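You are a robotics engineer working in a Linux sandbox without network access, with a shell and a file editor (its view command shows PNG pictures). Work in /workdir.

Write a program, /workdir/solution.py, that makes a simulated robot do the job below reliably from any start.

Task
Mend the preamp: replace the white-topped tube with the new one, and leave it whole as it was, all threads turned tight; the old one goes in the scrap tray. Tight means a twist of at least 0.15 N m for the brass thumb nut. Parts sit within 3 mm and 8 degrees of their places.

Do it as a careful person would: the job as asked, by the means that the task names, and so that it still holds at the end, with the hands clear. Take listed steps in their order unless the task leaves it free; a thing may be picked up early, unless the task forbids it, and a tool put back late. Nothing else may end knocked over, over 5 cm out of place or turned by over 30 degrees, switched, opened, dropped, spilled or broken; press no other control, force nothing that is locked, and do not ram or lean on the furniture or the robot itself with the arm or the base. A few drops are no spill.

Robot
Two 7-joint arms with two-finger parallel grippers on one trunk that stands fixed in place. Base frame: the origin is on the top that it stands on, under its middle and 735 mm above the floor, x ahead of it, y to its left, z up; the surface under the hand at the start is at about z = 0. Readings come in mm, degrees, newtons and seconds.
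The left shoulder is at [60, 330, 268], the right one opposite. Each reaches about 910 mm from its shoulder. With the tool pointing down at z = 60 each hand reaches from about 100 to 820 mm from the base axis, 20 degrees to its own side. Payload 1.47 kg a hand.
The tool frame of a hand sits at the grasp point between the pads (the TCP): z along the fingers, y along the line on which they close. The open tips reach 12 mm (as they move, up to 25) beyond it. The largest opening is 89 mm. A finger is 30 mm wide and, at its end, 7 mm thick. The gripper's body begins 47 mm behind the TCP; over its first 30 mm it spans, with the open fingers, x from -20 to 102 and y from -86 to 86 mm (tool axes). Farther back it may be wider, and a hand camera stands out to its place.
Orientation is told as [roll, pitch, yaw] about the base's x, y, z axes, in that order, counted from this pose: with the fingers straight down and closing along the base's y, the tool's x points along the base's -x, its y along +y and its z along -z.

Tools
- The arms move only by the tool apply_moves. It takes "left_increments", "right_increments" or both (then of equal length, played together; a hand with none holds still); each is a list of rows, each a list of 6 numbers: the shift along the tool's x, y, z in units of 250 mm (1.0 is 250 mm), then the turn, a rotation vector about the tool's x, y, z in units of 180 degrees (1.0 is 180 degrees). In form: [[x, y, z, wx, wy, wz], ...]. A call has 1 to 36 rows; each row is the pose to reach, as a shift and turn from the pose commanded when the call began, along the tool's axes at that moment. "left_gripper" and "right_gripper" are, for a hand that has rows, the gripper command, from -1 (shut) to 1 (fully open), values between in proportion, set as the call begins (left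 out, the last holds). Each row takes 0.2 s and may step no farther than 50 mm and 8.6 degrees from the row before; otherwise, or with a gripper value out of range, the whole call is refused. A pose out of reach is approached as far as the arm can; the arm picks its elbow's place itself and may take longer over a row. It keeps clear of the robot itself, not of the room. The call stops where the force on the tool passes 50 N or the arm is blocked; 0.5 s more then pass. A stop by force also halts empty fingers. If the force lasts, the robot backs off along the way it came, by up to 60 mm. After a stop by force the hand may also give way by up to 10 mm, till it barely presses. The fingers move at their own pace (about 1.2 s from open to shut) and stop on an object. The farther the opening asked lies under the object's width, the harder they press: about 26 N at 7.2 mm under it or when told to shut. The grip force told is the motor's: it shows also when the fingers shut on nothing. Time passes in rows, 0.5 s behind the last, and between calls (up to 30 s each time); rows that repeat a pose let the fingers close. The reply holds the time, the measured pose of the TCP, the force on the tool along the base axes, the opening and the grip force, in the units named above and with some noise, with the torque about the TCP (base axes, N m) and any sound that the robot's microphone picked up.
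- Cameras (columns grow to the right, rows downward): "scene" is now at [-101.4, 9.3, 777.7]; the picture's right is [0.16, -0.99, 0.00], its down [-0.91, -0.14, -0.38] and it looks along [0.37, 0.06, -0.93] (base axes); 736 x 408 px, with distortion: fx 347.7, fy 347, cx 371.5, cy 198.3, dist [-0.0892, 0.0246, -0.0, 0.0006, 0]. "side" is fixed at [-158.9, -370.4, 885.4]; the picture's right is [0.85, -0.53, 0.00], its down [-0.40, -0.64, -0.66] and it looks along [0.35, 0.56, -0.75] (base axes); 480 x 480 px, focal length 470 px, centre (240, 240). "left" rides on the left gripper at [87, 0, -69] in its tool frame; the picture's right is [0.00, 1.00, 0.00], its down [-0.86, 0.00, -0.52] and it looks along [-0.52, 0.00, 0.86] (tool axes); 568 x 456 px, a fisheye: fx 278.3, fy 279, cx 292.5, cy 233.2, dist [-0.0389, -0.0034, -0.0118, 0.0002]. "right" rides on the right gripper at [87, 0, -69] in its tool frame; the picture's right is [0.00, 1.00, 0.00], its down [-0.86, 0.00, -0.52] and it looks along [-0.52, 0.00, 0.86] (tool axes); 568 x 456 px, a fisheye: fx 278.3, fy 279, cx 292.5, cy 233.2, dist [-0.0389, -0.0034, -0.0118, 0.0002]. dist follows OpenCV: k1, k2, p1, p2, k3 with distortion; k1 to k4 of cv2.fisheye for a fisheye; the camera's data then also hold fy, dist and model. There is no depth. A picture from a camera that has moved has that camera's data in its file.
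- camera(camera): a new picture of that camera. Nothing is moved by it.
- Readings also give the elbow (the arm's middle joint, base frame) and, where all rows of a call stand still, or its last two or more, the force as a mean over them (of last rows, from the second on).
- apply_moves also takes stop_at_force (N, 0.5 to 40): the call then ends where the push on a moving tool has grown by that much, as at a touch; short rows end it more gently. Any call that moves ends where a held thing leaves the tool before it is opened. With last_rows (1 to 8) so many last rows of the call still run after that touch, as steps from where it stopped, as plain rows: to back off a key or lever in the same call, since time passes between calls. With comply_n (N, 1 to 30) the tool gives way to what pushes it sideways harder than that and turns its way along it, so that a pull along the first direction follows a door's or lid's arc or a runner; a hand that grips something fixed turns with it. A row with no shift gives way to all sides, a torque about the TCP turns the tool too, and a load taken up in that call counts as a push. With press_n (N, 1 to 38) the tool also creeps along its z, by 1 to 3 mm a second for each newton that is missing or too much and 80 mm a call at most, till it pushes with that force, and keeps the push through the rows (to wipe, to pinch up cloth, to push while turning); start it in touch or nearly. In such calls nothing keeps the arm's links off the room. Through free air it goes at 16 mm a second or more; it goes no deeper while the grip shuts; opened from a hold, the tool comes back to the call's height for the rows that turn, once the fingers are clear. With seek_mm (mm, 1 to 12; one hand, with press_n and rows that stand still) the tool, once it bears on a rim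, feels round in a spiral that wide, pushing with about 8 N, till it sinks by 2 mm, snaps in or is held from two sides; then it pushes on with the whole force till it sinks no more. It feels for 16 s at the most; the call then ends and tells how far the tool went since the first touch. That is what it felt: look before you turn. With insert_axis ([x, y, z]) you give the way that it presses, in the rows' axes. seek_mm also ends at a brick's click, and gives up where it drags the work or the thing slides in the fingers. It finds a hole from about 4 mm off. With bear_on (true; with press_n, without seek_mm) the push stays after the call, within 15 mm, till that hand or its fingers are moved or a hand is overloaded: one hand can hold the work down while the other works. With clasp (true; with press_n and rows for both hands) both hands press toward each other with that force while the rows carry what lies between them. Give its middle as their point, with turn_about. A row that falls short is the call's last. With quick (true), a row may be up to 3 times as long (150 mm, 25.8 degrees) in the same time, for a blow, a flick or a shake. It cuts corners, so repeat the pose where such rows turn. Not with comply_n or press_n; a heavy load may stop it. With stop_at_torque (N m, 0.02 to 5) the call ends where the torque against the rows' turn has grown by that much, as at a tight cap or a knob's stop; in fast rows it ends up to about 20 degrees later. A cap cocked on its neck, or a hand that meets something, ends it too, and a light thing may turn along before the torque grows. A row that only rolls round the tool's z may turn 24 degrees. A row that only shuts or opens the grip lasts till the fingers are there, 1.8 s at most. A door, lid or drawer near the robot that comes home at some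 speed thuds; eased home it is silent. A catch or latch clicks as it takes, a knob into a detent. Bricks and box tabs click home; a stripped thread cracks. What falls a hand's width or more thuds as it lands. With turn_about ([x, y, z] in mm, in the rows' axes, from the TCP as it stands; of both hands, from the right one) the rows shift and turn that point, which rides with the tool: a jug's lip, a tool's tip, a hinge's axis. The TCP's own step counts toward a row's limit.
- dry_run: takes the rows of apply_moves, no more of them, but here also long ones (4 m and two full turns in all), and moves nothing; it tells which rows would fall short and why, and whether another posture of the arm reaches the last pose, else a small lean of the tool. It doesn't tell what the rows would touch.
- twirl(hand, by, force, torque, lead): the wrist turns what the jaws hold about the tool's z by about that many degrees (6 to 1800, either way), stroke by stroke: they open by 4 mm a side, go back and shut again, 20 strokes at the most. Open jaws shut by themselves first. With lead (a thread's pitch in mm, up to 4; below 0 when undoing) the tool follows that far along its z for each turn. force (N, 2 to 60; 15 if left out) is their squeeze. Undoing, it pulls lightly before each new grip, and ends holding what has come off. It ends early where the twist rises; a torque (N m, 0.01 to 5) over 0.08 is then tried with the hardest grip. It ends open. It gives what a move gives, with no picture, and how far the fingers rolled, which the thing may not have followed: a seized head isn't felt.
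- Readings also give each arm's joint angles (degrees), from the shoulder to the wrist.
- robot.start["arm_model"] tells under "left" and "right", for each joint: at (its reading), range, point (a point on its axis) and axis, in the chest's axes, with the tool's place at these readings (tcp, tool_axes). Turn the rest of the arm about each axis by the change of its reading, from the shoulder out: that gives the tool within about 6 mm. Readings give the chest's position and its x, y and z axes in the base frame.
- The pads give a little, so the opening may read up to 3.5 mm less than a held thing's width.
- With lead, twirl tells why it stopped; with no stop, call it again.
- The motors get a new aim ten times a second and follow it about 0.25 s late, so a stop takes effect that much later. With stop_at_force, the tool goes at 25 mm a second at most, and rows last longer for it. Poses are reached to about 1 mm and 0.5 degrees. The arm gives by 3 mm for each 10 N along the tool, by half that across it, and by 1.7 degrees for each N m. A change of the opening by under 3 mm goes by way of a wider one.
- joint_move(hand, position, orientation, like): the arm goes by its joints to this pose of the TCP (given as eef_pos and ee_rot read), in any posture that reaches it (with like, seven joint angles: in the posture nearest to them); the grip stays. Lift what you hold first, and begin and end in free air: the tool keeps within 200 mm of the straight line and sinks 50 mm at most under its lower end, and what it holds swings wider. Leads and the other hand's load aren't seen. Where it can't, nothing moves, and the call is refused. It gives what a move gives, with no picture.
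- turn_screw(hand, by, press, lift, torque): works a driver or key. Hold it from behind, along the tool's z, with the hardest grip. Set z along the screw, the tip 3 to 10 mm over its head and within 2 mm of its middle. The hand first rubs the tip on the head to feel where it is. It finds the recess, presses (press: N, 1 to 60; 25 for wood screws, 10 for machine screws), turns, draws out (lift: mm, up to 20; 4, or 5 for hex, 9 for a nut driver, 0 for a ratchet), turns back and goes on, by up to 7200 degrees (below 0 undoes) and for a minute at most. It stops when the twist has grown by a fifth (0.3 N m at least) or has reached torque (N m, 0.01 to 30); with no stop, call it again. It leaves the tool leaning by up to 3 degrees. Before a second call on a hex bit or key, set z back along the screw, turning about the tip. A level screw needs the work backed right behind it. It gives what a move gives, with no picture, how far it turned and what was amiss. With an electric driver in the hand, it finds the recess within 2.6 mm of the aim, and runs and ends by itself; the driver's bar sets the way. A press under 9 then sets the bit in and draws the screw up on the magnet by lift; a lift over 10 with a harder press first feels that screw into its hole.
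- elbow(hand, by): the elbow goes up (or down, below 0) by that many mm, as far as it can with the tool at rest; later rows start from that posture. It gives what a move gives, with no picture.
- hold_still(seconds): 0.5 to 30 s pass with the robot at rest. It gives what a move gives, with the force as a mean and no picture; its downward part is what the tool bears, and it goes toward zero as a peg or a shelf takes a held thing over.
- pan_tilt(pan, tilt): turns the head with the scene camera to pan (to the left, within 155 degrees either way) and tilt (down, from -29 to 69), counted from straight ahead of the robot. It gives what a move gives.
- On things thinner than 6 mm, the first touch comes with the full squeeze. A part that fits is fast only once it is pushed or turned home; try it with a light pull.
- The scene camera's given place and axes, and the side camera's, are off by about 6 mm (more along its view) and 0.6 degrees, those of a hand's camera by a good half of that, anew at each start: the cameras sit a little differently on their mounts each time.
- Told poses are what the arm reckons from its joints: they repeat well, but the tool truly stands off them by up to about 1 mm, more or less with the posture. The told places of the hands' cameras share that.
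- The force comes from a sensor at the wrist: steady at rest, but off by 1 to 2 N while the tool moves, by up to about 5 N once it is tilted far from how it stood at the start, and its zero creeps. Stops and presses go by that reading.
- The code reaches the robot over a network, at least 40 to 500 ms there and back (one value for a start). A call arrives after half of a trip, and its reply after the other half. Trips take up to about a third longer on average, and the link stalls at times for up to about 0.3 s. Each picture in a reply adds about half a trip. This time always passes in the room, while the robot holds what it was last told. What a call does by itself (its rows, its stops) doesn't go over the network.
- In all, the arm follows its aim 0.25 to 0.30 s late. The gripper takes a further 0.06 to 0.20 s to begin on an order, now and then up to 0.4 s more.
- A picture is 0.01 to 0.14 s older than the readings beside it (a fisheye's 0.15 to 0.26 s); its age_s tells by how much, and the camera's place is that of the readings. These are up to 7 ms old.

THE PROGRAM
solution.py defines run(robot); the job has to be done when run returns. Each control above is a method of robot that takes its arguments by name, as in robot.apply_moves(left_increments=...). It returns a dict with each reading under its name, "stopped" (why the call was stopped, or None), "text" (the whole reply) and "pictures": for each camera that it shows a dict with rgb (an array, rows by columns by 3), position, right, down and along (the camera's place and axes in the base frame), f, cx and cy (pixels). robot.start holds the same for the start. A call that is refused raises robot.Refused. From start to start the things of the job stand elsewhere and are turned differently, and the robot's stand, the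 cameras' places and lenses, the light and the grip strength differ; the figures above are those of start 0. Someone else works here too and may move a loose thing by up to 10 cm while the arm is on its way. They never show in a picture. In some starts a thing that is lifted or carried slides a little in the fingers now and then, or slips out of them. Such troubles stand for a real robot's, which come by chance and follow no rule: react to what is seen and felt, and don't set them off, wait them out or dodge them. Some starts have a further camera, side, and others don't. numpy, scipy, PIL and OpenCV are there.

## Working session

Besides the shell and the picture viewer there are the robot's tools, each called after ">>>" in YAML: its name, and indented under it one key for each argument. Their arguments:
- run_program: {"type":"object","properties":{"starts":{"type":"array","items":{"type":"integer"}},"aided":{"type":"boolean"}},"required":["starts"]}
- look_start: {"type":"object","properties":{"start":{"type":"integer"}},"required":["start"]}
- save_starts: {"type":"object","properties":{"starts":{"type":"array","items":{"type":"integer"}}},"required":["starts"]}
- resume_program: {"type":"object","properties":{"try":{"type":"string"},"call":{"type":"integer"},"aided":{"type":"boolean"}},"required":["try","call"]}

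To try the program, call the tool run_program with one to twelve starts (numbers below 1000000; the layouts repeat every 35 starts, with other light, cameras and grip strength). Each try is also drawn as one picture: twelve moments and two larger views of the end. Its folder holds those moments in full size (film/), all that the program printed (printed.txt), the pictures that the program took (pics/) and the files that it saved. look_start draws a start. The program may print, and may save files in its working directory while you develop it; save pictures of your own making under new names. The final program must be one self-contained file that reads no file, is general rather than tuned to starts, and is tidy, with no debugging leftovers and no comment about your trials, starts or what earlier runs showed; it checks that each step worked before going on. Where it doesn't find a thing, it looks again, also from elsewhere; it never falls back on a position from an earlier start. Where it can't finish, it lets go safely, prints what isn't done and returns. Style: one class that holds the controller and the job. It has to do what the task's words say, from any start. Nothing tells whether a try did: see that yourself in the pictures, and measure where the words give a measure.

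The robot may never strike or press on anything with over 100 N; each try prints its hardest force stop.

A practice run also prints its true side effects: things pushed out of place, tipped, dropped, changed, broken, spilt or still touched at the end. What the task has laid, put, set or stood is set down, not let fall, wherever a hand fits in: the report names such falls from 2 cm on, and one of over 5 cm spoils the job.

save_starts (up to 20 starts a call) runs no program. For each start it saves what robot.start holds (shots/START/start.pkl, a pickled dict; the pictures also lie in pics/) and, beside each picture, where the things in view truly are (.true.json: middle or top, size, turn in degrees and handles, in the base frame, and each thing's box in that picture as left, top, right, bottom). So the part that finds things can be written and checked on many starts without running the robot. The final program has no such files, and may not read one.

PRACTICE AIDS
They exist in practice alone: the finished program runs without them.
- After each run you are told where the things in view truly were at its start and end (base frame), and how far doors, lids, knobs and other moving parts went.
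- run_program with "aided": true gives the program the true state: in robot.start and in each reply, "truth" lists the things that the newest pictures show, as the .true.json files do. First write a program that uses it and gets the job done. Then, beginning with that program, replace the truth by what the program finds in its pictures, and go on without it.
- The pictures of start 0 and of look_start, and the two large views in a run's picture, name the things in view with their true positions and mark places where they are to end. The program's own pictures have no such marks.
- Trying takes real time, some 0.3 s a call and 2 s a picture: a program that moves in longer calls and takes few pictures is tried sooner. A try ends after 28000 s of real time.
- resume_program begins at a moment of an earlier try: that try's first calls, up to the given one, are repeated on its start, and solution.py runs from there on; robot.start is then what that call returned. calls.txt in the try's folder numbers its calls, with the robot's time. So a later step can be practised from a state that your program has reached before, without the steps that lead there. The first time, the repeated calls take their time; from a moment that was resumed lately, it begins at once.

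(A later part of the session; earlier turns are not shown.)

```bash
cd /workdir && wc -l src/*.py && cat src/a_head.py src/a_robot.py
```

```text
  203 src/a_head.py
  127 src/a_robot.py
  377 src/b_see.py
  764 src/c_job.py
   61 src/debug.py
 1532 total
"""Mends the preamp: swaps its white-topped tube for the new one and closes it up again.

Lengths are in mm and angles in degrees. A "place" is (x, y, turn) on the table. The preamp's own
axes start in the middle of its cage: u points to its back and v to its left.
"""
from functools import lru_cache, partial
from itertools import chain, islice
from types import SimpleNamespace as Record

import cv2
import numpy as np
from scipy.optimize import least_squares
from scipy.spatial.transform import Rotation

UP = np.array([0.0, 0.0, 1.0])
HANDS = ("right", "left")

# Heights over the table.
MAT, TRAY_FLOOR, TRAY_RIM, CHASSIS, SOCKET_TOP, CAGE_TOP, STUD_TOP = 9, 4, 28, 39, 51, 123, 135
# The preamp's parts, in its own axes.
BOARD = (-60, 120), (-240, 240)
BODY = (-45, 105), (-105, 105)
TRANSFORMER = (56, 98), (19, 80)
CAPACITORS = (65, 89), (-81, -18)
KNOBS = (-58, -45), (-82, 82)
RING_STANDS = (-15, 180, 0), (75, 180, 0)
CAGE = (-28, 28), (-83, 83)
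TRAY = (-57, 57), (-42, 42)
STUD_V, SOCKET_V = 68, 26
CAGE_HEIGHT, NUT_HEIGHT, NUT_RADIUS, THREAD_TURNS, PITCH = 84, 13, 12.2, 6, 1.0
# A tube, along its axis: pins, brown base, glass, and a dome round DOME.
PINS, BASE, DOME, TUBE_LENGTH, BASE_RADIUS, GLASS_RADIUS = 11, 29.5, 60.3, 74, 14.6, 13.7
# Where parts wait on the free end of the mat, in the board's axes.
WAITING = {"cage": (-15, -204), "new tube": (92, -215), "old tube": (92, -215),
           "left nut": (40, -158), "right nut": (94, -158)}
LYING_WAY = 180  # A tube that is laid there with its top this way is easy to stand up.
# How far the TCP is over the underside of what the hand holds from above.
NUT_HOLD, TUBE_HOLD, CAGE_HOLD = 27.5, 65, 83
# The hand's turns against the preamp as a tube goes in (clear of the posts, with the red mark in
# view), and their costs.
FITTING_TURNS = (-52, 0), (45, 3)
# How far back from a point and how high over it the hand is held to look at it, best first.
CLOSE_UP = (90, 100), (40, 120), (90, 160), (0, 160), (-50, 190)
FROM_ABOVE = (20, 85), (0, 120), (-40, 130), (60, 130)
TIGHT = 0.25  # N m, with a margin over what is asked
# Joint angles of an arm that is out of the way, and of one that is about to work.
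PARKED = {"right": (-20, -30, 0, 120, 0, 90, 0), "left": (-155, 25, 0, 95, 0, 60, 0)}
READY = {"right": (45, -10, 0, 105, 0, 85, 0), "left": (-25, -20, 0, 105, 0, 95, 0)}
HAND_CAMERA = np.array([87.0, 0.0, -69.0])
ROW_UNITS = np.array([250, 250, 250, 180, 180, 180])
WIDE_OPEN, HOVER = 89, 70


# ---------------------------------------------------------------------------------- geometry

def unit(v):
    return v / (np.linalg.norm(v, axis=-1, keepdims=True) + 1e-9)


def heading(angle):
    a = np.radians(angle)
    return np.stack([np.cos(a), np.sin(a), np.zeros_like(a)], -1)


def bearing(v):
    return np.degrees(np.arctan2(v[1], v[0]))


def leaning(azimuth, tilt):
    """The direction that leans from the vertical by tilt toward azimuth."""
    t = np.radians(tilt)[..., None]
    return heading(azimuth) * np.sin(t) + UP * np.cos(t)


def wrapped(angle):
    return (angle + 180) % 360 - 180


def turned(axis, angle):
    return Rotation.from_rotvec(np.asarray(axis) * angle, degrees=True).as_matrix()


def turn_between(a, b):
    """The rotation vector from orientation a to b, in the axes of a."""
    return Rotation.from_matrix(a.T @ b).as_rotvec(degrees=True)


def aligning(a, b):
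    """The least rotation that takes direction a to b."""
    return turned(unit(np.cross(a, b)), np.degrees(np.arccos(np.clip(a @ b, -1, 1))))


def downward(yaw):
    """The tool's axes with the fingers straight down."""
    return turned(UP, yaw) @ np.diag([-1.0, 1.0, -1.0])


def grid(*axes):
    return np.stack(np.meshgrid(*axes, indexing="ij"), -1).astype(float)


def placed(place, points):
    """Points given in a thing's own axes, for one place of it or for many."""
    place, points = np.asarray(place, float)[..., None, :], np.asarray(points, float)
    c, s = np.cos(np.radians(place[..., 2])), np.sin(np.radians(place[..., 2]))
    u, v, z = points[..., 0], points[..., 1], points[..., 2]
    return np.stack([place[..., 0] + c * u - s * v, place[..., 1] + s * u + c * v, z + 0 * c], -1)


def rim(shape, z, spacing=10):
    """Points round a rectangle, and their outward normals."""
    points, normals = [], []
    for k in (0, 1):
        low, high = shape[1 - k]
        for t in np.linspace(low + 5, high - 5, int((high - low) / spacing) + 1):
            for side, sign in zip(shape[k], (-1, 1)):
                points.append((side, t, z) if k == 0 else (t, side, z))
                normals.append((sign, 0, 0) if k == 0 else (0, sign, 0))
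    return np.array(points, float), np.array(normals, float)


def block(place, u, v, z, corner=0):
    """An upright box with rounded corners."""
    middle = placed(place, [[np.mean(u), np.mean(v), np.mean(z)]])[0]
    return Record(middle=middle, axes=turned(UP, place[2]), corner=corner, top=z[1],
                  half=np.ptp([u, v, z], axis=1) / 2)


def post(point, radius, z):
    return block((point[0], point[1], 0), (-radius, radius), (-radius, radius), z, radius)


def outside(a, b):
    """The signed distance from a shape, given the distances along two of its axes."""
    return np.hypot(np.maximum(a, 0), np.maximum(b, 0)) + np.minimum(np.maximum(a, b), 0)


def beside(solid, points):
    """The signed distance of points from a solid, as seen from above."""
    d = np.abs((points - solid.middle) @ solid.axes) - solid.half + solid.corner
    return outside(d[..., 0], d[..., 1]) - solid.corner


def distance(solid, points):
    return outside(beside(solid, points), np.abs(points[..., 2] - solid.middle[2]) - solid.half[2])


def hidden(solids, eye, points):
    """Which points the solids hide from the eye."""
    covered, span = np.zeros(points.shape[:-1], bool), np.vstack([eye, points.reshape(-1, 3)]).T.copy()
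    low, high = span.min(1), span.max(1)
    for solid in solids:
        if (np.abs(solid.middle - (low + high) / 2) > (high - low) / 2 + np.abs(solid.axes) @ solid.half).any():
            continue
        start, way = (eye - solid.middle) @ solid.axes, (points - eye) @ solid.axes + 1e-9
        half = solid.half - np.array([0.2, 0.2, 0]) * solid.corner
        a, b = (-half - start) / way, (half - start) / way
        covered |= np.minimum(a, b).max(-1).clip(0) < np.maximum(a, b).min(-1).clip(None, 1)
    return covered


def shell(x, y, z, far_y=None, spacing=7):
    """Points on a box whose width may change from y at z[0] to far_y at z[1]."""
    far_y = far_y or y
    counts = [int(abs(b - a) / spacing) + 2 for a, b in (x, far_y, z)]
    s = grid(*[np.linspace(0, 1, n) for n in counts]).reshape(-1, 3)
    a, b, c = s[((s == 0) | (s == 1)).any(1)].T
    across = (1 - c) * (y[0] + b * (y[1] - y[0])) + c * (far_y[0] + b * (far_y[1] - far_y[0]))
    return np.c_[x[0] + a * (x[1] - x[0]), across, z[0] + c * (z[1] - z[0])]


def tube_shape(centre, axis):
    a = unit(np.cross(axis, [0.6, 0.8, 0.01]))
    ring = heading(np.arange(0, 360, 45.0))[:, :2] @ np.array([a, np.cross(axis, a)])
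    profile = ((0, 9), (PINS, 15), (BASE, 15), (45, 14), (DOME, 14), (TUBE_LENGTH, 3))
    return np.vstack([centre + axis * (t - TUBE_LENGTH / 2) + r * ring for t, r in profile])


def tube_solid(tube):
    level = np.hypot(*tube.axis[:2])
    length, height = 15 + 22 * level, 15 + 22 * abs(tube.axis[2])
    return block((*tube.centre[:2], bearing(tube.axis)), (-length, length), (-15, 15),
                 (tube.centre[2] - height, tube.centre[2] + height), 15)


def climb(score, start, span, rounds=5, steps=2):
    """Finds the best of a score over ever finer grids; the score takes many tries at once."""
    best, span = np.array(start, float), np.array(span, float)
    moves = grid(*[np.linspace(-1, 1, 2 * steps + 1) if s else [0] for s in span])
    for _ in range(rounds):
        tries = best + moves.reshape(-1, len(span)) * span
        values = np.concatenate([score(tries[i:i + 4000]) for i in range(0, len(tries), 4000)])
        best, span = tries[np.argmax(values)], span / 2
    return best, values.max()


def peaks(values, count):
    """Flat indices of the highest local peaks of a map."""
    values = values.astype(np.float32)
    top = (values >= cv2.dilate(values, np.ones((7, 7), np.uint8))) & (values > 0)
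    return sorted(np.flatnonzero(top), key=lambda i: -values.flat[i])[:count]


# ---------------------------------------------------------------------------------- hand and arm

def pose(position, tool, opening=WIDE_OPEN, cost=0.0):
    """A pose of the hand; where there is a choice, those of low cost come first."""
    return Record(position=np.array(position, float), tool=tool, opening=opening, cost=cost)


def shifted(goal, step):
    return pose(goal.position + step, goal.tool, goal.opening, goal.cost)


def raised(goal, height):
    return shifted(goal, UP * height)


def between(a, b, share):
    return pose(a.position + (b.position - a.position) * share,
                a.tool @ turned(turn_between(a.tool, b.tool), share))


def tip_reach(opening):
    return float(np.interp(opening, [12, 25, 35, 50, 70, 89], [25, 24.8, 24.2, 22.3, 18.4, 11.8]))


def hand_shape(opening):
    """The hand's convex parts in the tool's axes: (fingers, the rest, what its camera can't see)."""
    tip, pad = tip_reach(opening), opening / 2
    finger = [shell((-15, 15), (pad, pad + 7), (tip, tip - 12)),
              shell((-15, 15), (pad, pad + 13), (tip - 12, tip - 42))]
    knuckle = [shell((-18, 18), (pad, pad + 14), (tip - 42, tip - 72), (pad - 5, pad + 43), 10),
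               shell((-18, 18), (pad - 5, pad + 48), (tip - 72, tip - 90), spacing=12)]
    body = [shell((-22, 38), (-52, 52), (-47, -160), spacing=14)]
    behind = [shell((68, 112), (-15, 15), (-66, -106), spacing=12),
              shell((38, 68), (-15, 15), (-85, -130), spacing=15),
              shell((-58, -22), (-30, 30), (-88, -127), spacing=14)]
    return (finger + [part * [1, -1, 1] for part in finger],
            knuckle + [part * [1, -1, 1] for part in knuckle] + body, behind)


@lru_cache(None)
def hand_points(opening):
    """Points on the hand, and the room that each of them needs."""
    fingers, body, behind = hand_shape(opening)
    fingers, rest = np.vstack(fingers), np.vstack(body + behind)
    return np.vstack([fingers, rest]), np.repeat([2, 7], [len(fingers), len(rest)])


def hand_room(goal, solids, load=None):
    """How much more room than they need the hand and its load have at a pose."""
    points, needs = hand_points(round(goal.opening))
    over_mat = (goal.position[2] + points @ goal.tool[2] - MAT - needs)[needs > 2].min()
    if load is not None:
        points, needs = np.vstack([points, load]), np.r_[needs, np.full(len(load), 6)]
    points = goal.position + points @ goal.tool.T
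    near = [solid for solid in solids if beside(solid, goal.position) < 220]
    return min([over_mat] + [(distance(solid, points) - needs).min() for solid in near])


def arm_at(model, angles):
    """The arm's joints and its tool's pose at these joint angles."""
    angles = np.array(angles, float)
    turn, shift, joints, axes = np.eye(3), model.chest, [], []
    steps = turned(model.axis, (angles - model.at)[:, None])
    for point, axis, step in zip(model.point, model.axis, steps):
        joints.append(turn @ point + shift)
        axes.append(turn @ axis)
        turn = turn @ step
        shift = joints[-1] - turn @ point
    arm = pose(turn @ model.tcp + shift, turn @ model.tool_axes.T)
    arm.angles, arm.joints, arm.axes = angles, np.array(joints), np.array(axes)
    return arm


def posture(model, goal):
    """The arm as near to a pose as it gets with its elbow up; "fits" tells if it gets there."""
    upright = np.array([0, 0, 0.02, 0, 0, 0])

    def misses(angles):
        arm = arm_at(model, np.r_[angles, 0])
        return np.r_[arm.position - goal.position, 200 * (arm.tool - goal.tool)[:, 2], upright @ angles]

    def slopes(angles):
        arm = arm_at(model, np.r_[angles, 0])
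        motion = np.c_[np.cross(arm.axes, arm.position - arm.joints),
                       200 * np.cross(arm.axes, arm.tool[:, 2])]
        return np.vstack([np.radians(motion[:6]).T, upright])

    low, high = np.array([[-130, -85, -42, 25, -110, 15], [130, 90, 42, 180, 110, 165]])
    swing = bearing(goal.position - 200 * goal.tool[:, 2] - model.point[0]) * model.axis[0, 2]
    start = np.clip([swing, -10, 0, 110, 0, 80], low + 1, high - 1)
    best = least_squares(misses, start, slopes, (low, high), ftol=1e-3, max_nfev=40)
    arm = arm_at(model, np.r_[best.x, 0])
    roll = turn_between(arm.tool, goal.tool)[2] * np.sign(arm.axes[6] @ arm.tool[:, 2])
    arm = arm_at(model, np.r_[best.x, roll])
    arm.fits = np.linalg.norm(best.fun[:6]) < 1.5 and abs(roll) < 165
    return arm


def arm_room(arm, solids):
    """How much room the forearm and the wrist have."""
    bends = [arm.joints[3], arm.joints[5], arm.position - 247 * arm.tool[:, 2],
             arm.position - 170 * arm.tool[:, 2]]
    spine = np.vstack([np.linspace(a, b, 5)[1:] for a, b in zip(bends, bends[1:])])
    return min([spine[:, 2].min() - MAT] + [distance(solid, spine).min() for solid in solids]) - 55


def tube_grasps(tube):
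    """Ways to take a tube between the fingers, with the hand leaning along them."""
    tilt = np.degrees(np.arccos(tube.axis[2]))
    if tilt == 0:
        choices = [(yaw, 53, 45, 0) for yaw in range(0, 360, 15)]
    else:
        choices = [(bearing(tube.axis) + flip + skew, along, opening, cost + (48 - along) / 7)
                   for flip in (0, 180) for along in (48, 36, 20)
                   for skew, opening, cost in ((0, 54, 0), (0, 42, 2), (0, 36, 5), (12, 46, 5), (-12, 46, 5))]
    grasps = []
    for yaw, along, opening, cost in choices:
        for lean in range(-60, 61, 15):
            tool = downward(yaw) @ turned((0, 1, 0), lean)
            fingers = tool[:, 2]
            position = tube.centre + tube.axis * (along - TUBE_LENGTH / 2) - 12 * fingers
            if tilt > 65:  # The fingers' corners have to stay off what the tube lies on.
                position += UP * (12.8 * abs(fingers[2]) + 15 * abs(tool[2, 0]) - 10.5)
            grasps.append(pose(position, tool, opening, cost + (lean / 15) ** 2 / 2 + abs(lean) / 10))
    return grasps
```

```bash
cd /workdir && cat src/c_job.py | head -420
```

```text
# ---------------------------------------------------------------------------------- the job

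class PreampRepair:
    """Drives one arm at a time, keeps track of where things are, and does the job.

    A step that finds something amiss raises RuntimeError. It is then begun again, from a new look.
    """

    def __init__(self, robot):
        self.robot, self.readings = robot, dict(robot.start)
        self.models = {hand: Record(chest=np.array(robot.start["chest position"], float),
                                    **{key: np.array(value, float) for key, value in told.items()})
                       for hand, told in robot.start["arm_model"].items()}
        self.mounts = {hand: np.zeros(6) for hand in HANDS}
        self.hand = self.aim = self.held = None
        self.preamp = self.board = self.socket = None
        # What is on the preamp, with its v; which tube is the old one is settled on sight.
        self.fitted = {"cage": 0, "left nut": STUD_V, "right nut": -STUD_V,
                       "old tube": -SOCKET_V, "other tube": SOCKET_V}
        self.loose = {}  # the solids of things that lie about
        self.last_seen = {}
        self.first_looks = [self.view(*item) for item in robot.start["pictures"].items()]

    def run(self):
        steps = [("find the preamp and the tray", self.survey),
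                 ("stand the new tube ready", self.ready_tube),
                 ("take off the left nut", partial(self.remove_nut, "left nut")),
                 ("take off the right nut", partial(self.remove_nut, "right nut")),
                 ("take off the cage", self.remove_cage),
                 ("put the old tube in the tray", self.scrap_tube),
                 ("fit the new tube", self.fit_tube),
                 ("put the cage back", self.fit_cage),
                 ("tighten the right nut", partial(self.fit_nut, "right nut", -STUD_V)),
                 ("tighten the left nut", partial(self.fit_nut, "left nut", STUD_V)),
                 ("move the hands clear", self.withdraw)]
        for done, (words, step) in enumerate(steps):
            if not any(self.attempt(words, step) or self.recover() for _ in range(5)):
                self.attempt("move the hands clear", self.withdraw)
                print("Not done:", "; ".join(words for words, _ in steps[done:-1] or steps[-1:]))
                return
        print("The preamp is mended.")

    def attempt(self, words, step):
        try:
            step()
        except (RuntimeError, self.robot.Refused) as trouble:
            print(f"Trying to {words}: {trouble}")
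            return False
        return True

    def recover(self):
        """Leaves the hand empty and in free air."""
        for _ in range(3):
            if self.held:
                self.attempt(f"set the {self.held.name} down", self.set_aside)
            if self.hand and not self.held:
                self.attempt("let go", self.release)
            if not self.hand or self.attempt("draw back", self.withdraw) and not self.held:
                return

    # ------------------------------------------------------------------------------ moving

    def call(self, control, **arguments):
        reply = getattr(self.robot, control)(**arguments)
        self.readings.update(reply)
        return reply

    def reading(self, name, hand=None):
        return np.array(self.readings[f"{hand or self.hand}_{name}"], float)

    def measured(self, hand=None):
        turn = Rotation.from_euler("xyz", self.reading("ee_rot", hand), degrees=True).as_matrix()
        return pose(self.reading("eef_pos", hand), turn @ downward(0),
                    float(self.reading("grip_width", hand)))

    def increments(self, rows):
        return {f"{self.hand}_increments": (np.array(rows) / ROW_UNITS).tolist()}

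    def rows_to(self, path):
        """Rows of mm and degrees through these poses; the turn may grow beyond half a circle."""
        rows = [np.zeros(6)]
        for goal in path:
            turn = turn_between(self.aim.tool, goal.tool)
            turn = min(turn, turn - 360 * unit(turn), key=lambda way: np.linalg.norm(way - rows[-1][3:]))
            rows.append(np.r_[(goal.position - self.aim.position) @ self.aim.tool, turn])
        return rows[1:]

    def play(self, rows, **options):
        """Plays rows of mm and degrees, and tells whether something stopped them."""
        reply = self.call("apply_moves", **self.increments(rows), **options)
        if reply["stopped"] or "press_n" in options:
            self.aim = self.measured()
        else:
            self.aim = pose(self.aim.position + self.aim.tool @ rows[-1][:3],
                            self.aim.tool @ turned(rows[-1][3:], 1))
        if self.held and self.reading("grip_width") < self.held.width - 5:
            name, self.held = self.held.name, None
            self.last_seen[name] = self.aim.position * [1, 1, 0] + [0, 0, 30]
            raise RuntimeError(f"the {name} slipped out")
        return bool(reply["stopped"])

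    def follow(self, *path, pace=45, **options):
        """Goes through poses in straight steps, and tells whether something stopped the hand."""
        steps = []
        for a, b in zip((self.aim,) + path, path):
            count = int(max(np.linalg.norm(b.position - a.position) / pace,
                            np.linalg.norm(turn_between(a.tool, b.tool)) / 7.5)) + 1
            steps += [between(a, b, (i + 1) / count) for i in range(count)]
        return any(self.play(self.rows_to(steps[i:i + 22]), **options) for i in range(0, len(steps), 22))

    def move(self, *path, **options):
        """A move through free air, which has to arrive."""
        for way in (path, path[-1:]):
            if self.follow(*way, way[-1], **options):
                raise RuntimeError(f"the hand was stopped ({self.readings['stopped']})")
            now = self.measured()
            if (np.linalg.norm(now.position - self.aim.position) < 3
                    and np.linalg.norm(turn_between(now.tool, self.aim.tool)) < 2):
                self.aim = between(self.aim, now, 0.5)
                return
            self.aim = now
        raise RuntimeError("the arm fell short")

    def grip(self, opening):
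        self.play(np.zeros((1, 6)), **{f"{self.hand}_gripper": 2 * opening / WIDE_OPEN - 1})

    def shut_on(self, name, width):
        self.grip(0)
        if abs(self.reading("grip_width") - width) > 3.5:
            raise RuntimeError(f"the fingers missed the {name}")

    def twist(self, angle, lead=0, pace=22.5, **options):
        """Rolls the hand, clockwise from above, and sinks it by lead for each full turn."""
        shares = np.linspace(0, 1, int(np.ceil(abs(angle) / pace)) + 1)[1:, None]
        return self.play(shares * [0, 0, lead * angle / 360, 0, 0, angle], **options)

    def swing_to(self, hand, angles):
        goal = arm_at(self.models[hand], angles)
        turn = Rotation.from_matrix(goal.tool @ downward(0)).as_euler("xyz", degrees=True)
        self.call("joint_move", hand=hand, position=goal.position.tolist(), orientation=turn.tolist(),
                  like=list(angles))
        if np.linalg.norm(self.measured(hand).position - goal.position) > 30:
            raise RuntimeError(f"the {hand} arm didn't get out of the way")

    def use(self, hand):
        """Makes this hand the working one, with the other one parked."""
        if hand != self.hand:
            if self.hand:
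                self.withdraw()
            self.hand, other = None, HANDS[1 - HANDS.index(hand)]
            self.swing_to(other, PARKED[other])
            self.swing_to(hand, READY[hand])
            self.hand, self.aim = hand, self.measured(hand)

    def withdraw(self):
        """Takes the working arm back to its ready posture, high over the things."""
        if not self.go_over([arm_at(self.models[self.hand], READY[self.hand])], 0):
            self.follow(raised(self.aim, max(330 - self.aim.position[2], 0)))
        self.swing_to(self.hand, READY[self.hand])
        self.aim = self.measured()

    def solids(self, *without):
        """What stands on the table, as boxes with rounded corners."""
        preamp, board = self.preamp, self.board
        things = dict(self.loose)
        for name, v in self.fitted.items():
            point = self.on_preamp(v, 0)
            things[name] = (block(preamp, *CAGE, (CHASSIS, CAGE_TOP)) if name == "cage" else
                            post(point, 13, (CAGE_TOP, CAGE_TOP + NUT_HEIGHT)) if "nut" in name else
                            post(point, 15, (CHASSIS, CHASSIS + TUBE_LENGTH)))
        return ([solid for name, solid in things.items() if name not in without]
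                + [block(preamp, *BODY, (MAT, CHASSIS)), block(preamp, *TRANSFORMER, (CHASSIS, 76)),
                   block(preamp, *CAPACITORS, (CHASSIS, 76), 12), block(preamp, *KNOBS, (MAT, 34))]
                + [post(self.on_preamp(v, 0), 4, (CHASSIS, CAGE_TOP)) for v in (STUD_V, -STUD_V)]
                + [post(ring, 20, (MAT, 24)) for ring in placed(board, RING_STANDS)]
                + [block(board, (140 + 40 * k, 400), (-550, 550) if k < 2 else (-330, 260), (0, 55 + 55 * k))
                   for k in range(5)]
                + [post(model.point[0], 63, (0, 330)) for model in self.models.values()]
                + [block((0, 0, 0), (-55, 75), (-45, 45), (0, 130), 30), post((-25, 0), 40, (0, 700))])

    def on_preamp(self, v, z):
        return placed(self.preamp, [[0, v, z]])[0]

    def workable(self, goals, without=(), height=HOVER, load=None, hand=None):
        """Those poses that the hand can sink to from a height, the cheapest and roomiest first."""
        solids, model, rated = self.solids(*without), self.models[hand or self.hand], []
        for goal in goals:
            room = 12
            for lift in sorted({0, height / 2, height}):
                if room > 0:
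                    room = min(room, hand_room(raised(goal, lift), solids, load))
            if room > 0:
                rated.append(pose(goal.position, goal.tool, goal.opening, goal.cost + 12 - room))
        for goal in sorted(rated, key=lambda goal: goal.cost):
            arms = (posture(model, raised(goal, lift)) for lift in {0, height})
            if all(arm.fits and arm_room(arm, solids) > 0 for arm in arms):
                yield goal

    def route(self, goal):
        """A clear way to a pose, over the things if need be; None if there is none."""
        model, solids, load = self.models[self.hand], self.solids(), self.held and self.held.points
        opening = max(float(self.reading("grip_width")), 0 if self.held else goal.opening)

        def room(at):
            return min(hand_room(pose(at.position, at.tool, opening), solids, load), arm_room(at, solids))

        for height in (0, 140, 180, 220, 260, 300):
            ends = [raised(end, max(height - end.position[2], 0)) for end in (self.aim, goal)]
            a, b = (posture(model, end) for end in ends)
            count = int(max(np.abs(b.angles - a.angles).max() / 7,
                            np.linalg.norm(b.position - a.position) / 35))
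            path = [arm_at(model, angles) for angles in np.linspace(a.angles, b.angles, count + 2)]
            need = min(15, min(room(a), room(b)) - 1) if height < 300 else 2
            if b.fits and need > 0 and min(map(room, path)) > need:
                return ends[:height > 0] + path[1:-1] + ends[1:] + [goal][:height > 0]
        return None

    def go_over(self, goals, height=HOVER):
        """Takes the hand to a height over the first of these poses that it can get to, if any."""
        if abs(self.reading("joint angles")[2]) > 45:
            self.call("elbow", hand=self.hand, by=200)
        for goal in islice(goals, 10):
            path = self.route(raised(goal, height))
            if path:
                sketch = path[:-2:len(path) // 30 + 1] + path[-2:] + [goal]
                verdict = self.robot.dry_run(**self.increments(self.rows_to(sketch)))["text"]
                if "fall short" not in verdict:
                    if not self.held and abs(self.reading("grip_width") - goal.opening) > 3:
                        self.grip(goal.opening)
                    self.move(*path)
                    return goal
        return None

    def approach(self, goals, height=HOVER):
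        if goal := self.go_over(goals, height):
            return goal
        raise RuntimeError("there is no clear way for the arm")

    def touch_down(self, goal, beyond=12):
        """Lowers the hand till it meets something, and tells how far over the goal that is."""
        if not self.follow(raised(goal, 7), pace=5, stop_at_force=5):
            self.follow(raised(goal, -beyond), pace=2, stop_at_force=4)
        return self.measured().position[2] - goal.position[2]

    def feel_into(self, goal, force, rim):
        """Lowers what the hand holds onto its seat, and tells how far it stays over it.

        Where it comes to stand on a rim, higher than that, the hand feels for the way in.
        """
        if rim < self.touch_down(goal, 3) < 30:
            self.play(np.zeros((10, 6)), press_n=force, seek_mm=4)
        else:
            self.follow(raised(goal, -4), pace=1, stop_at_force=force)
        return self.measured().position[2] - goal.position[2]

    def comes_loose(self, force):
        """Tries what the fingers hold with a light pull."""
        start = self.aim
        if not self.follow(raised(start, 6), pace=1, stop_at_force=force):
            return True
        self.follow(start)
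        return False

    def sink_to(self, goal):
        self.follow(goal, pace=5, stop_at_force=8)
        if self.measured().position[2] > goal.position[2] + 3:
            raise RuntimeError("the open fingers met something")

    def lift(self, name, points):
        """Lifts the thing that the fingers have shut on; points outline it where it stands."""
        grasp = self.measured()
        self.held = Record(name=name, width=grasp.opening, points=(points - grasp.position) @ grasp.tool)
        self.loose.pop(name, None)
        self.fitted.pop(name, None)
        start = self.aim
        self.move(raised(start, 16), pace=4)
        self.move(raised(start, HOVER), pace=20)

    def release(self):
        opening = float(self.reading("grip_width"))
        if self.held or self.reading("grasp_force") > 5:
            self.held = None
            self.grip(min(max(opening, 15) + 12, WIDE_OPEN))
        self.move(raised(self.aim, np.clip(260 - self.aim.position[2], 0, HOVER)), pace=20)

    # ------------------------------------------------------------------------------ seeing

    def view(self, camera, picture):
        view = make_view(picture)
        if camera in HANDS:
            hand = self.measured(camera)
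            view.tool = hand.tool
            remount(view, self.mounts[camera])
            blank_hand(view, hand)
        coarse = view.tones[::4, ::4]
        view.cast, view.level = np.nanmedian(tint(coarse)), np.nanpercentile(lightness(coarse), 60)
        return view

    def look(self, camera=None):
        camera = camera or self.hand
        if camera in HANDS:
            self.play(np.zeros((1, 6)))  # A picture is a little older than the readings.
        return self.view(camera, self.robot.camera(camera=camera)["pictures"][camera])

    def inspect(self, point, apart=90, stances=CLOSE_UP, without=()):
        """Pictures of a point from several sides, at least so many degrees apart."""
        solids, goals, chosen = self.solids(*without), [], []
        for cost, (back, height) in enumerate(stances):
            for side in range(0, 360, 15):
                goal = pose(point + heading(side) * back + UP * height, downward(side - 180), cost=4 * cost)
                if (np.linalg.norm((goal.position - self.models[self.hand].point[0])[:2]) > 200
                        and not hidden(solids, goal.position + goal.tool @ HAND_CAMERA, point)):
                    goals.append(goal)
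        while goal := next(self.workable(goals, height=0), None):
            chosen.append(goal)
            goals = [other for other in goals
                     if np.linalg.norm(turn_between(goal.tool, other.tool)) > apart - 1]
        chosen.sort(key=lambda goal: posture(self.models[self.hand], goal).angles[6],
                    reverse=bool(self.reading("joint angles")[6] > 0))
        views = [self.look() for goal in chosen if self.go_over([goal], 0)]
        if not views:
            raise RuntimeError("there is no place to look from")
        return views

    def overview(self):
        return self.inspect(self.on_preamp(0, CAGE_TOP + NUT_HEIGHT + 2), stances=FROM_ABOVE)

    def calibrate(self, views):
        """Finds the preamp's place and the camera's seat on the hand that fit all views of the nuts."""
        tops, sightings = [[0, v, CAGE_TOP + NUT_HEIGHT] for v in (-STUD_V, STUD_V)], []
        for view in views:
            for k, guess in enumerate(placed(self.preamp, tops)):
                top, score = fit_nut([view], guess, (15, 15, 0))
                if score > 0.35:
                    sightings.append((view, k, project(view, top)))
        if min(sum(k == nut for _, k, _ in sightings) for nut in (0, 1)) < 2:
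            self.first_looks += views
            raise RuntimeError("the nuts don't show")

        def misfit(x):
            for view in views:
                remount(view, x[:6])
            nuts = placed(x[6:], tops)
            return np.concatenate([(project(view, nuts[k]) - pixel) / 0.7 for view, k, pixel in sightings]
                                  + [x[:3] / 3, x[3:6] / 0.3])

        def slopes(x):
            return np.stack([(misfit(x + step) - misfit(x - step)) / 0.1 for step in np.eye(9) * 0.05], 1)

        best = least_squares(misfit, np.r_[self.mounts[self.hand], self.preamp], slopes, loss="soft_l1").x
        if np.median(np.abs(misfit(best))) > 2:
            raise RuntimeError("the views of the nuts don't agree")
        self.mounts[self.hand], self.preamp = best[:6], best[6:]

    def check_preamp(self, views):
        """Follows the preamp, should it have been pushed."""
        solids = [solid for solid in self.solids() if solid.top > CHASSIS + 1]
        caged = "cage" in self.fitted

        def score(places, gap):
            return preamp_score(views, places, gap, caged, solids)

        place, value = fit_place(score, self.preamp, (8, 8, 3))
        if value < 0.25:
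            place, value = fit_place(score, self.preamp, (110, 110, 30))
        if value < 0.25:
            raise RuntimeError("the preamp doesn't show")
        self.preamp = place

    def floor(self, points):
        """The height of what a loose thing would rest on at these points."""
        floors = [block(self.board, *BOARD, (0, MAT)), block(self.preamp, *BODY, (0, CHASSIS))]
        if "cage" in self.fitted:
            floors.append(block(self.preamp, *CAGE, (0, CAGE_TOP)))
        heights = [solid.top * (beside(solid, points) < 0) for solid in floors]
        for name, solid in self.loose.items():
            if name in ("cage", "tray"):
                heights.append((solid.top if name == "cage" else TRAY_FLOOR) * (beside(solid, points) < 0))
        return np.max(heights, 0)

    def spot(self, name, views, around, reach):
        """The named loose thing, if the views show it within reach of a point; else None."""
        self.loose.pop(name, None)
        solids = self.solids(name, "tray")
        if name == "tray":
            found = spot_tray(views, around, reach)
        elif name == "cage":
            found = spot_cage(views, around, reach, self.preamp[2], self.floor)
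        elif "nut" in name:
            found = spot_nut(views, around, reach, self.floor, solids)
        else:
            found = spot_tube(views, around, reach, self.floor, solids)
        if found:
            self.loose[name], self.last_seen[name] = found.solid, found.centre
        return found

    def find(self, name, apart=120):
        """Looks at a loose thing from near by: where it was last, else wherever it shows from above."""
        for _ in range(4):
            point = self.last_seen.get(name)
            if point is not None:
                self.use(self.hand_for(name, point))
                views = (self.inspect(np.r_[point[:2], MAT + CAGE_HEIGHT + 20], apart, FROM_ABOVE)
                         if name == "cage" else self.inspect(point, apart, without=[name]))
                found = self.spot(name, views, point, 25) or self.spot(name, views, point, 140)
                if found and np.linalg.norm((found.centre - point)[:2]) < 35:
                    found.views = views
                    return found
                if found:
                    continue
            for hand in HANDS:
                self.use(hand)
                if self.spot(name, self.overview(), self.board, 520):
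                    break
            else:
                break
        raise RuntimeError(f"the {name} isn't to be seen")

    def hand_for(self, name, point):
        far = np.linalg.norm((point - self.models["right"].point[0])[:2]) > 620
```

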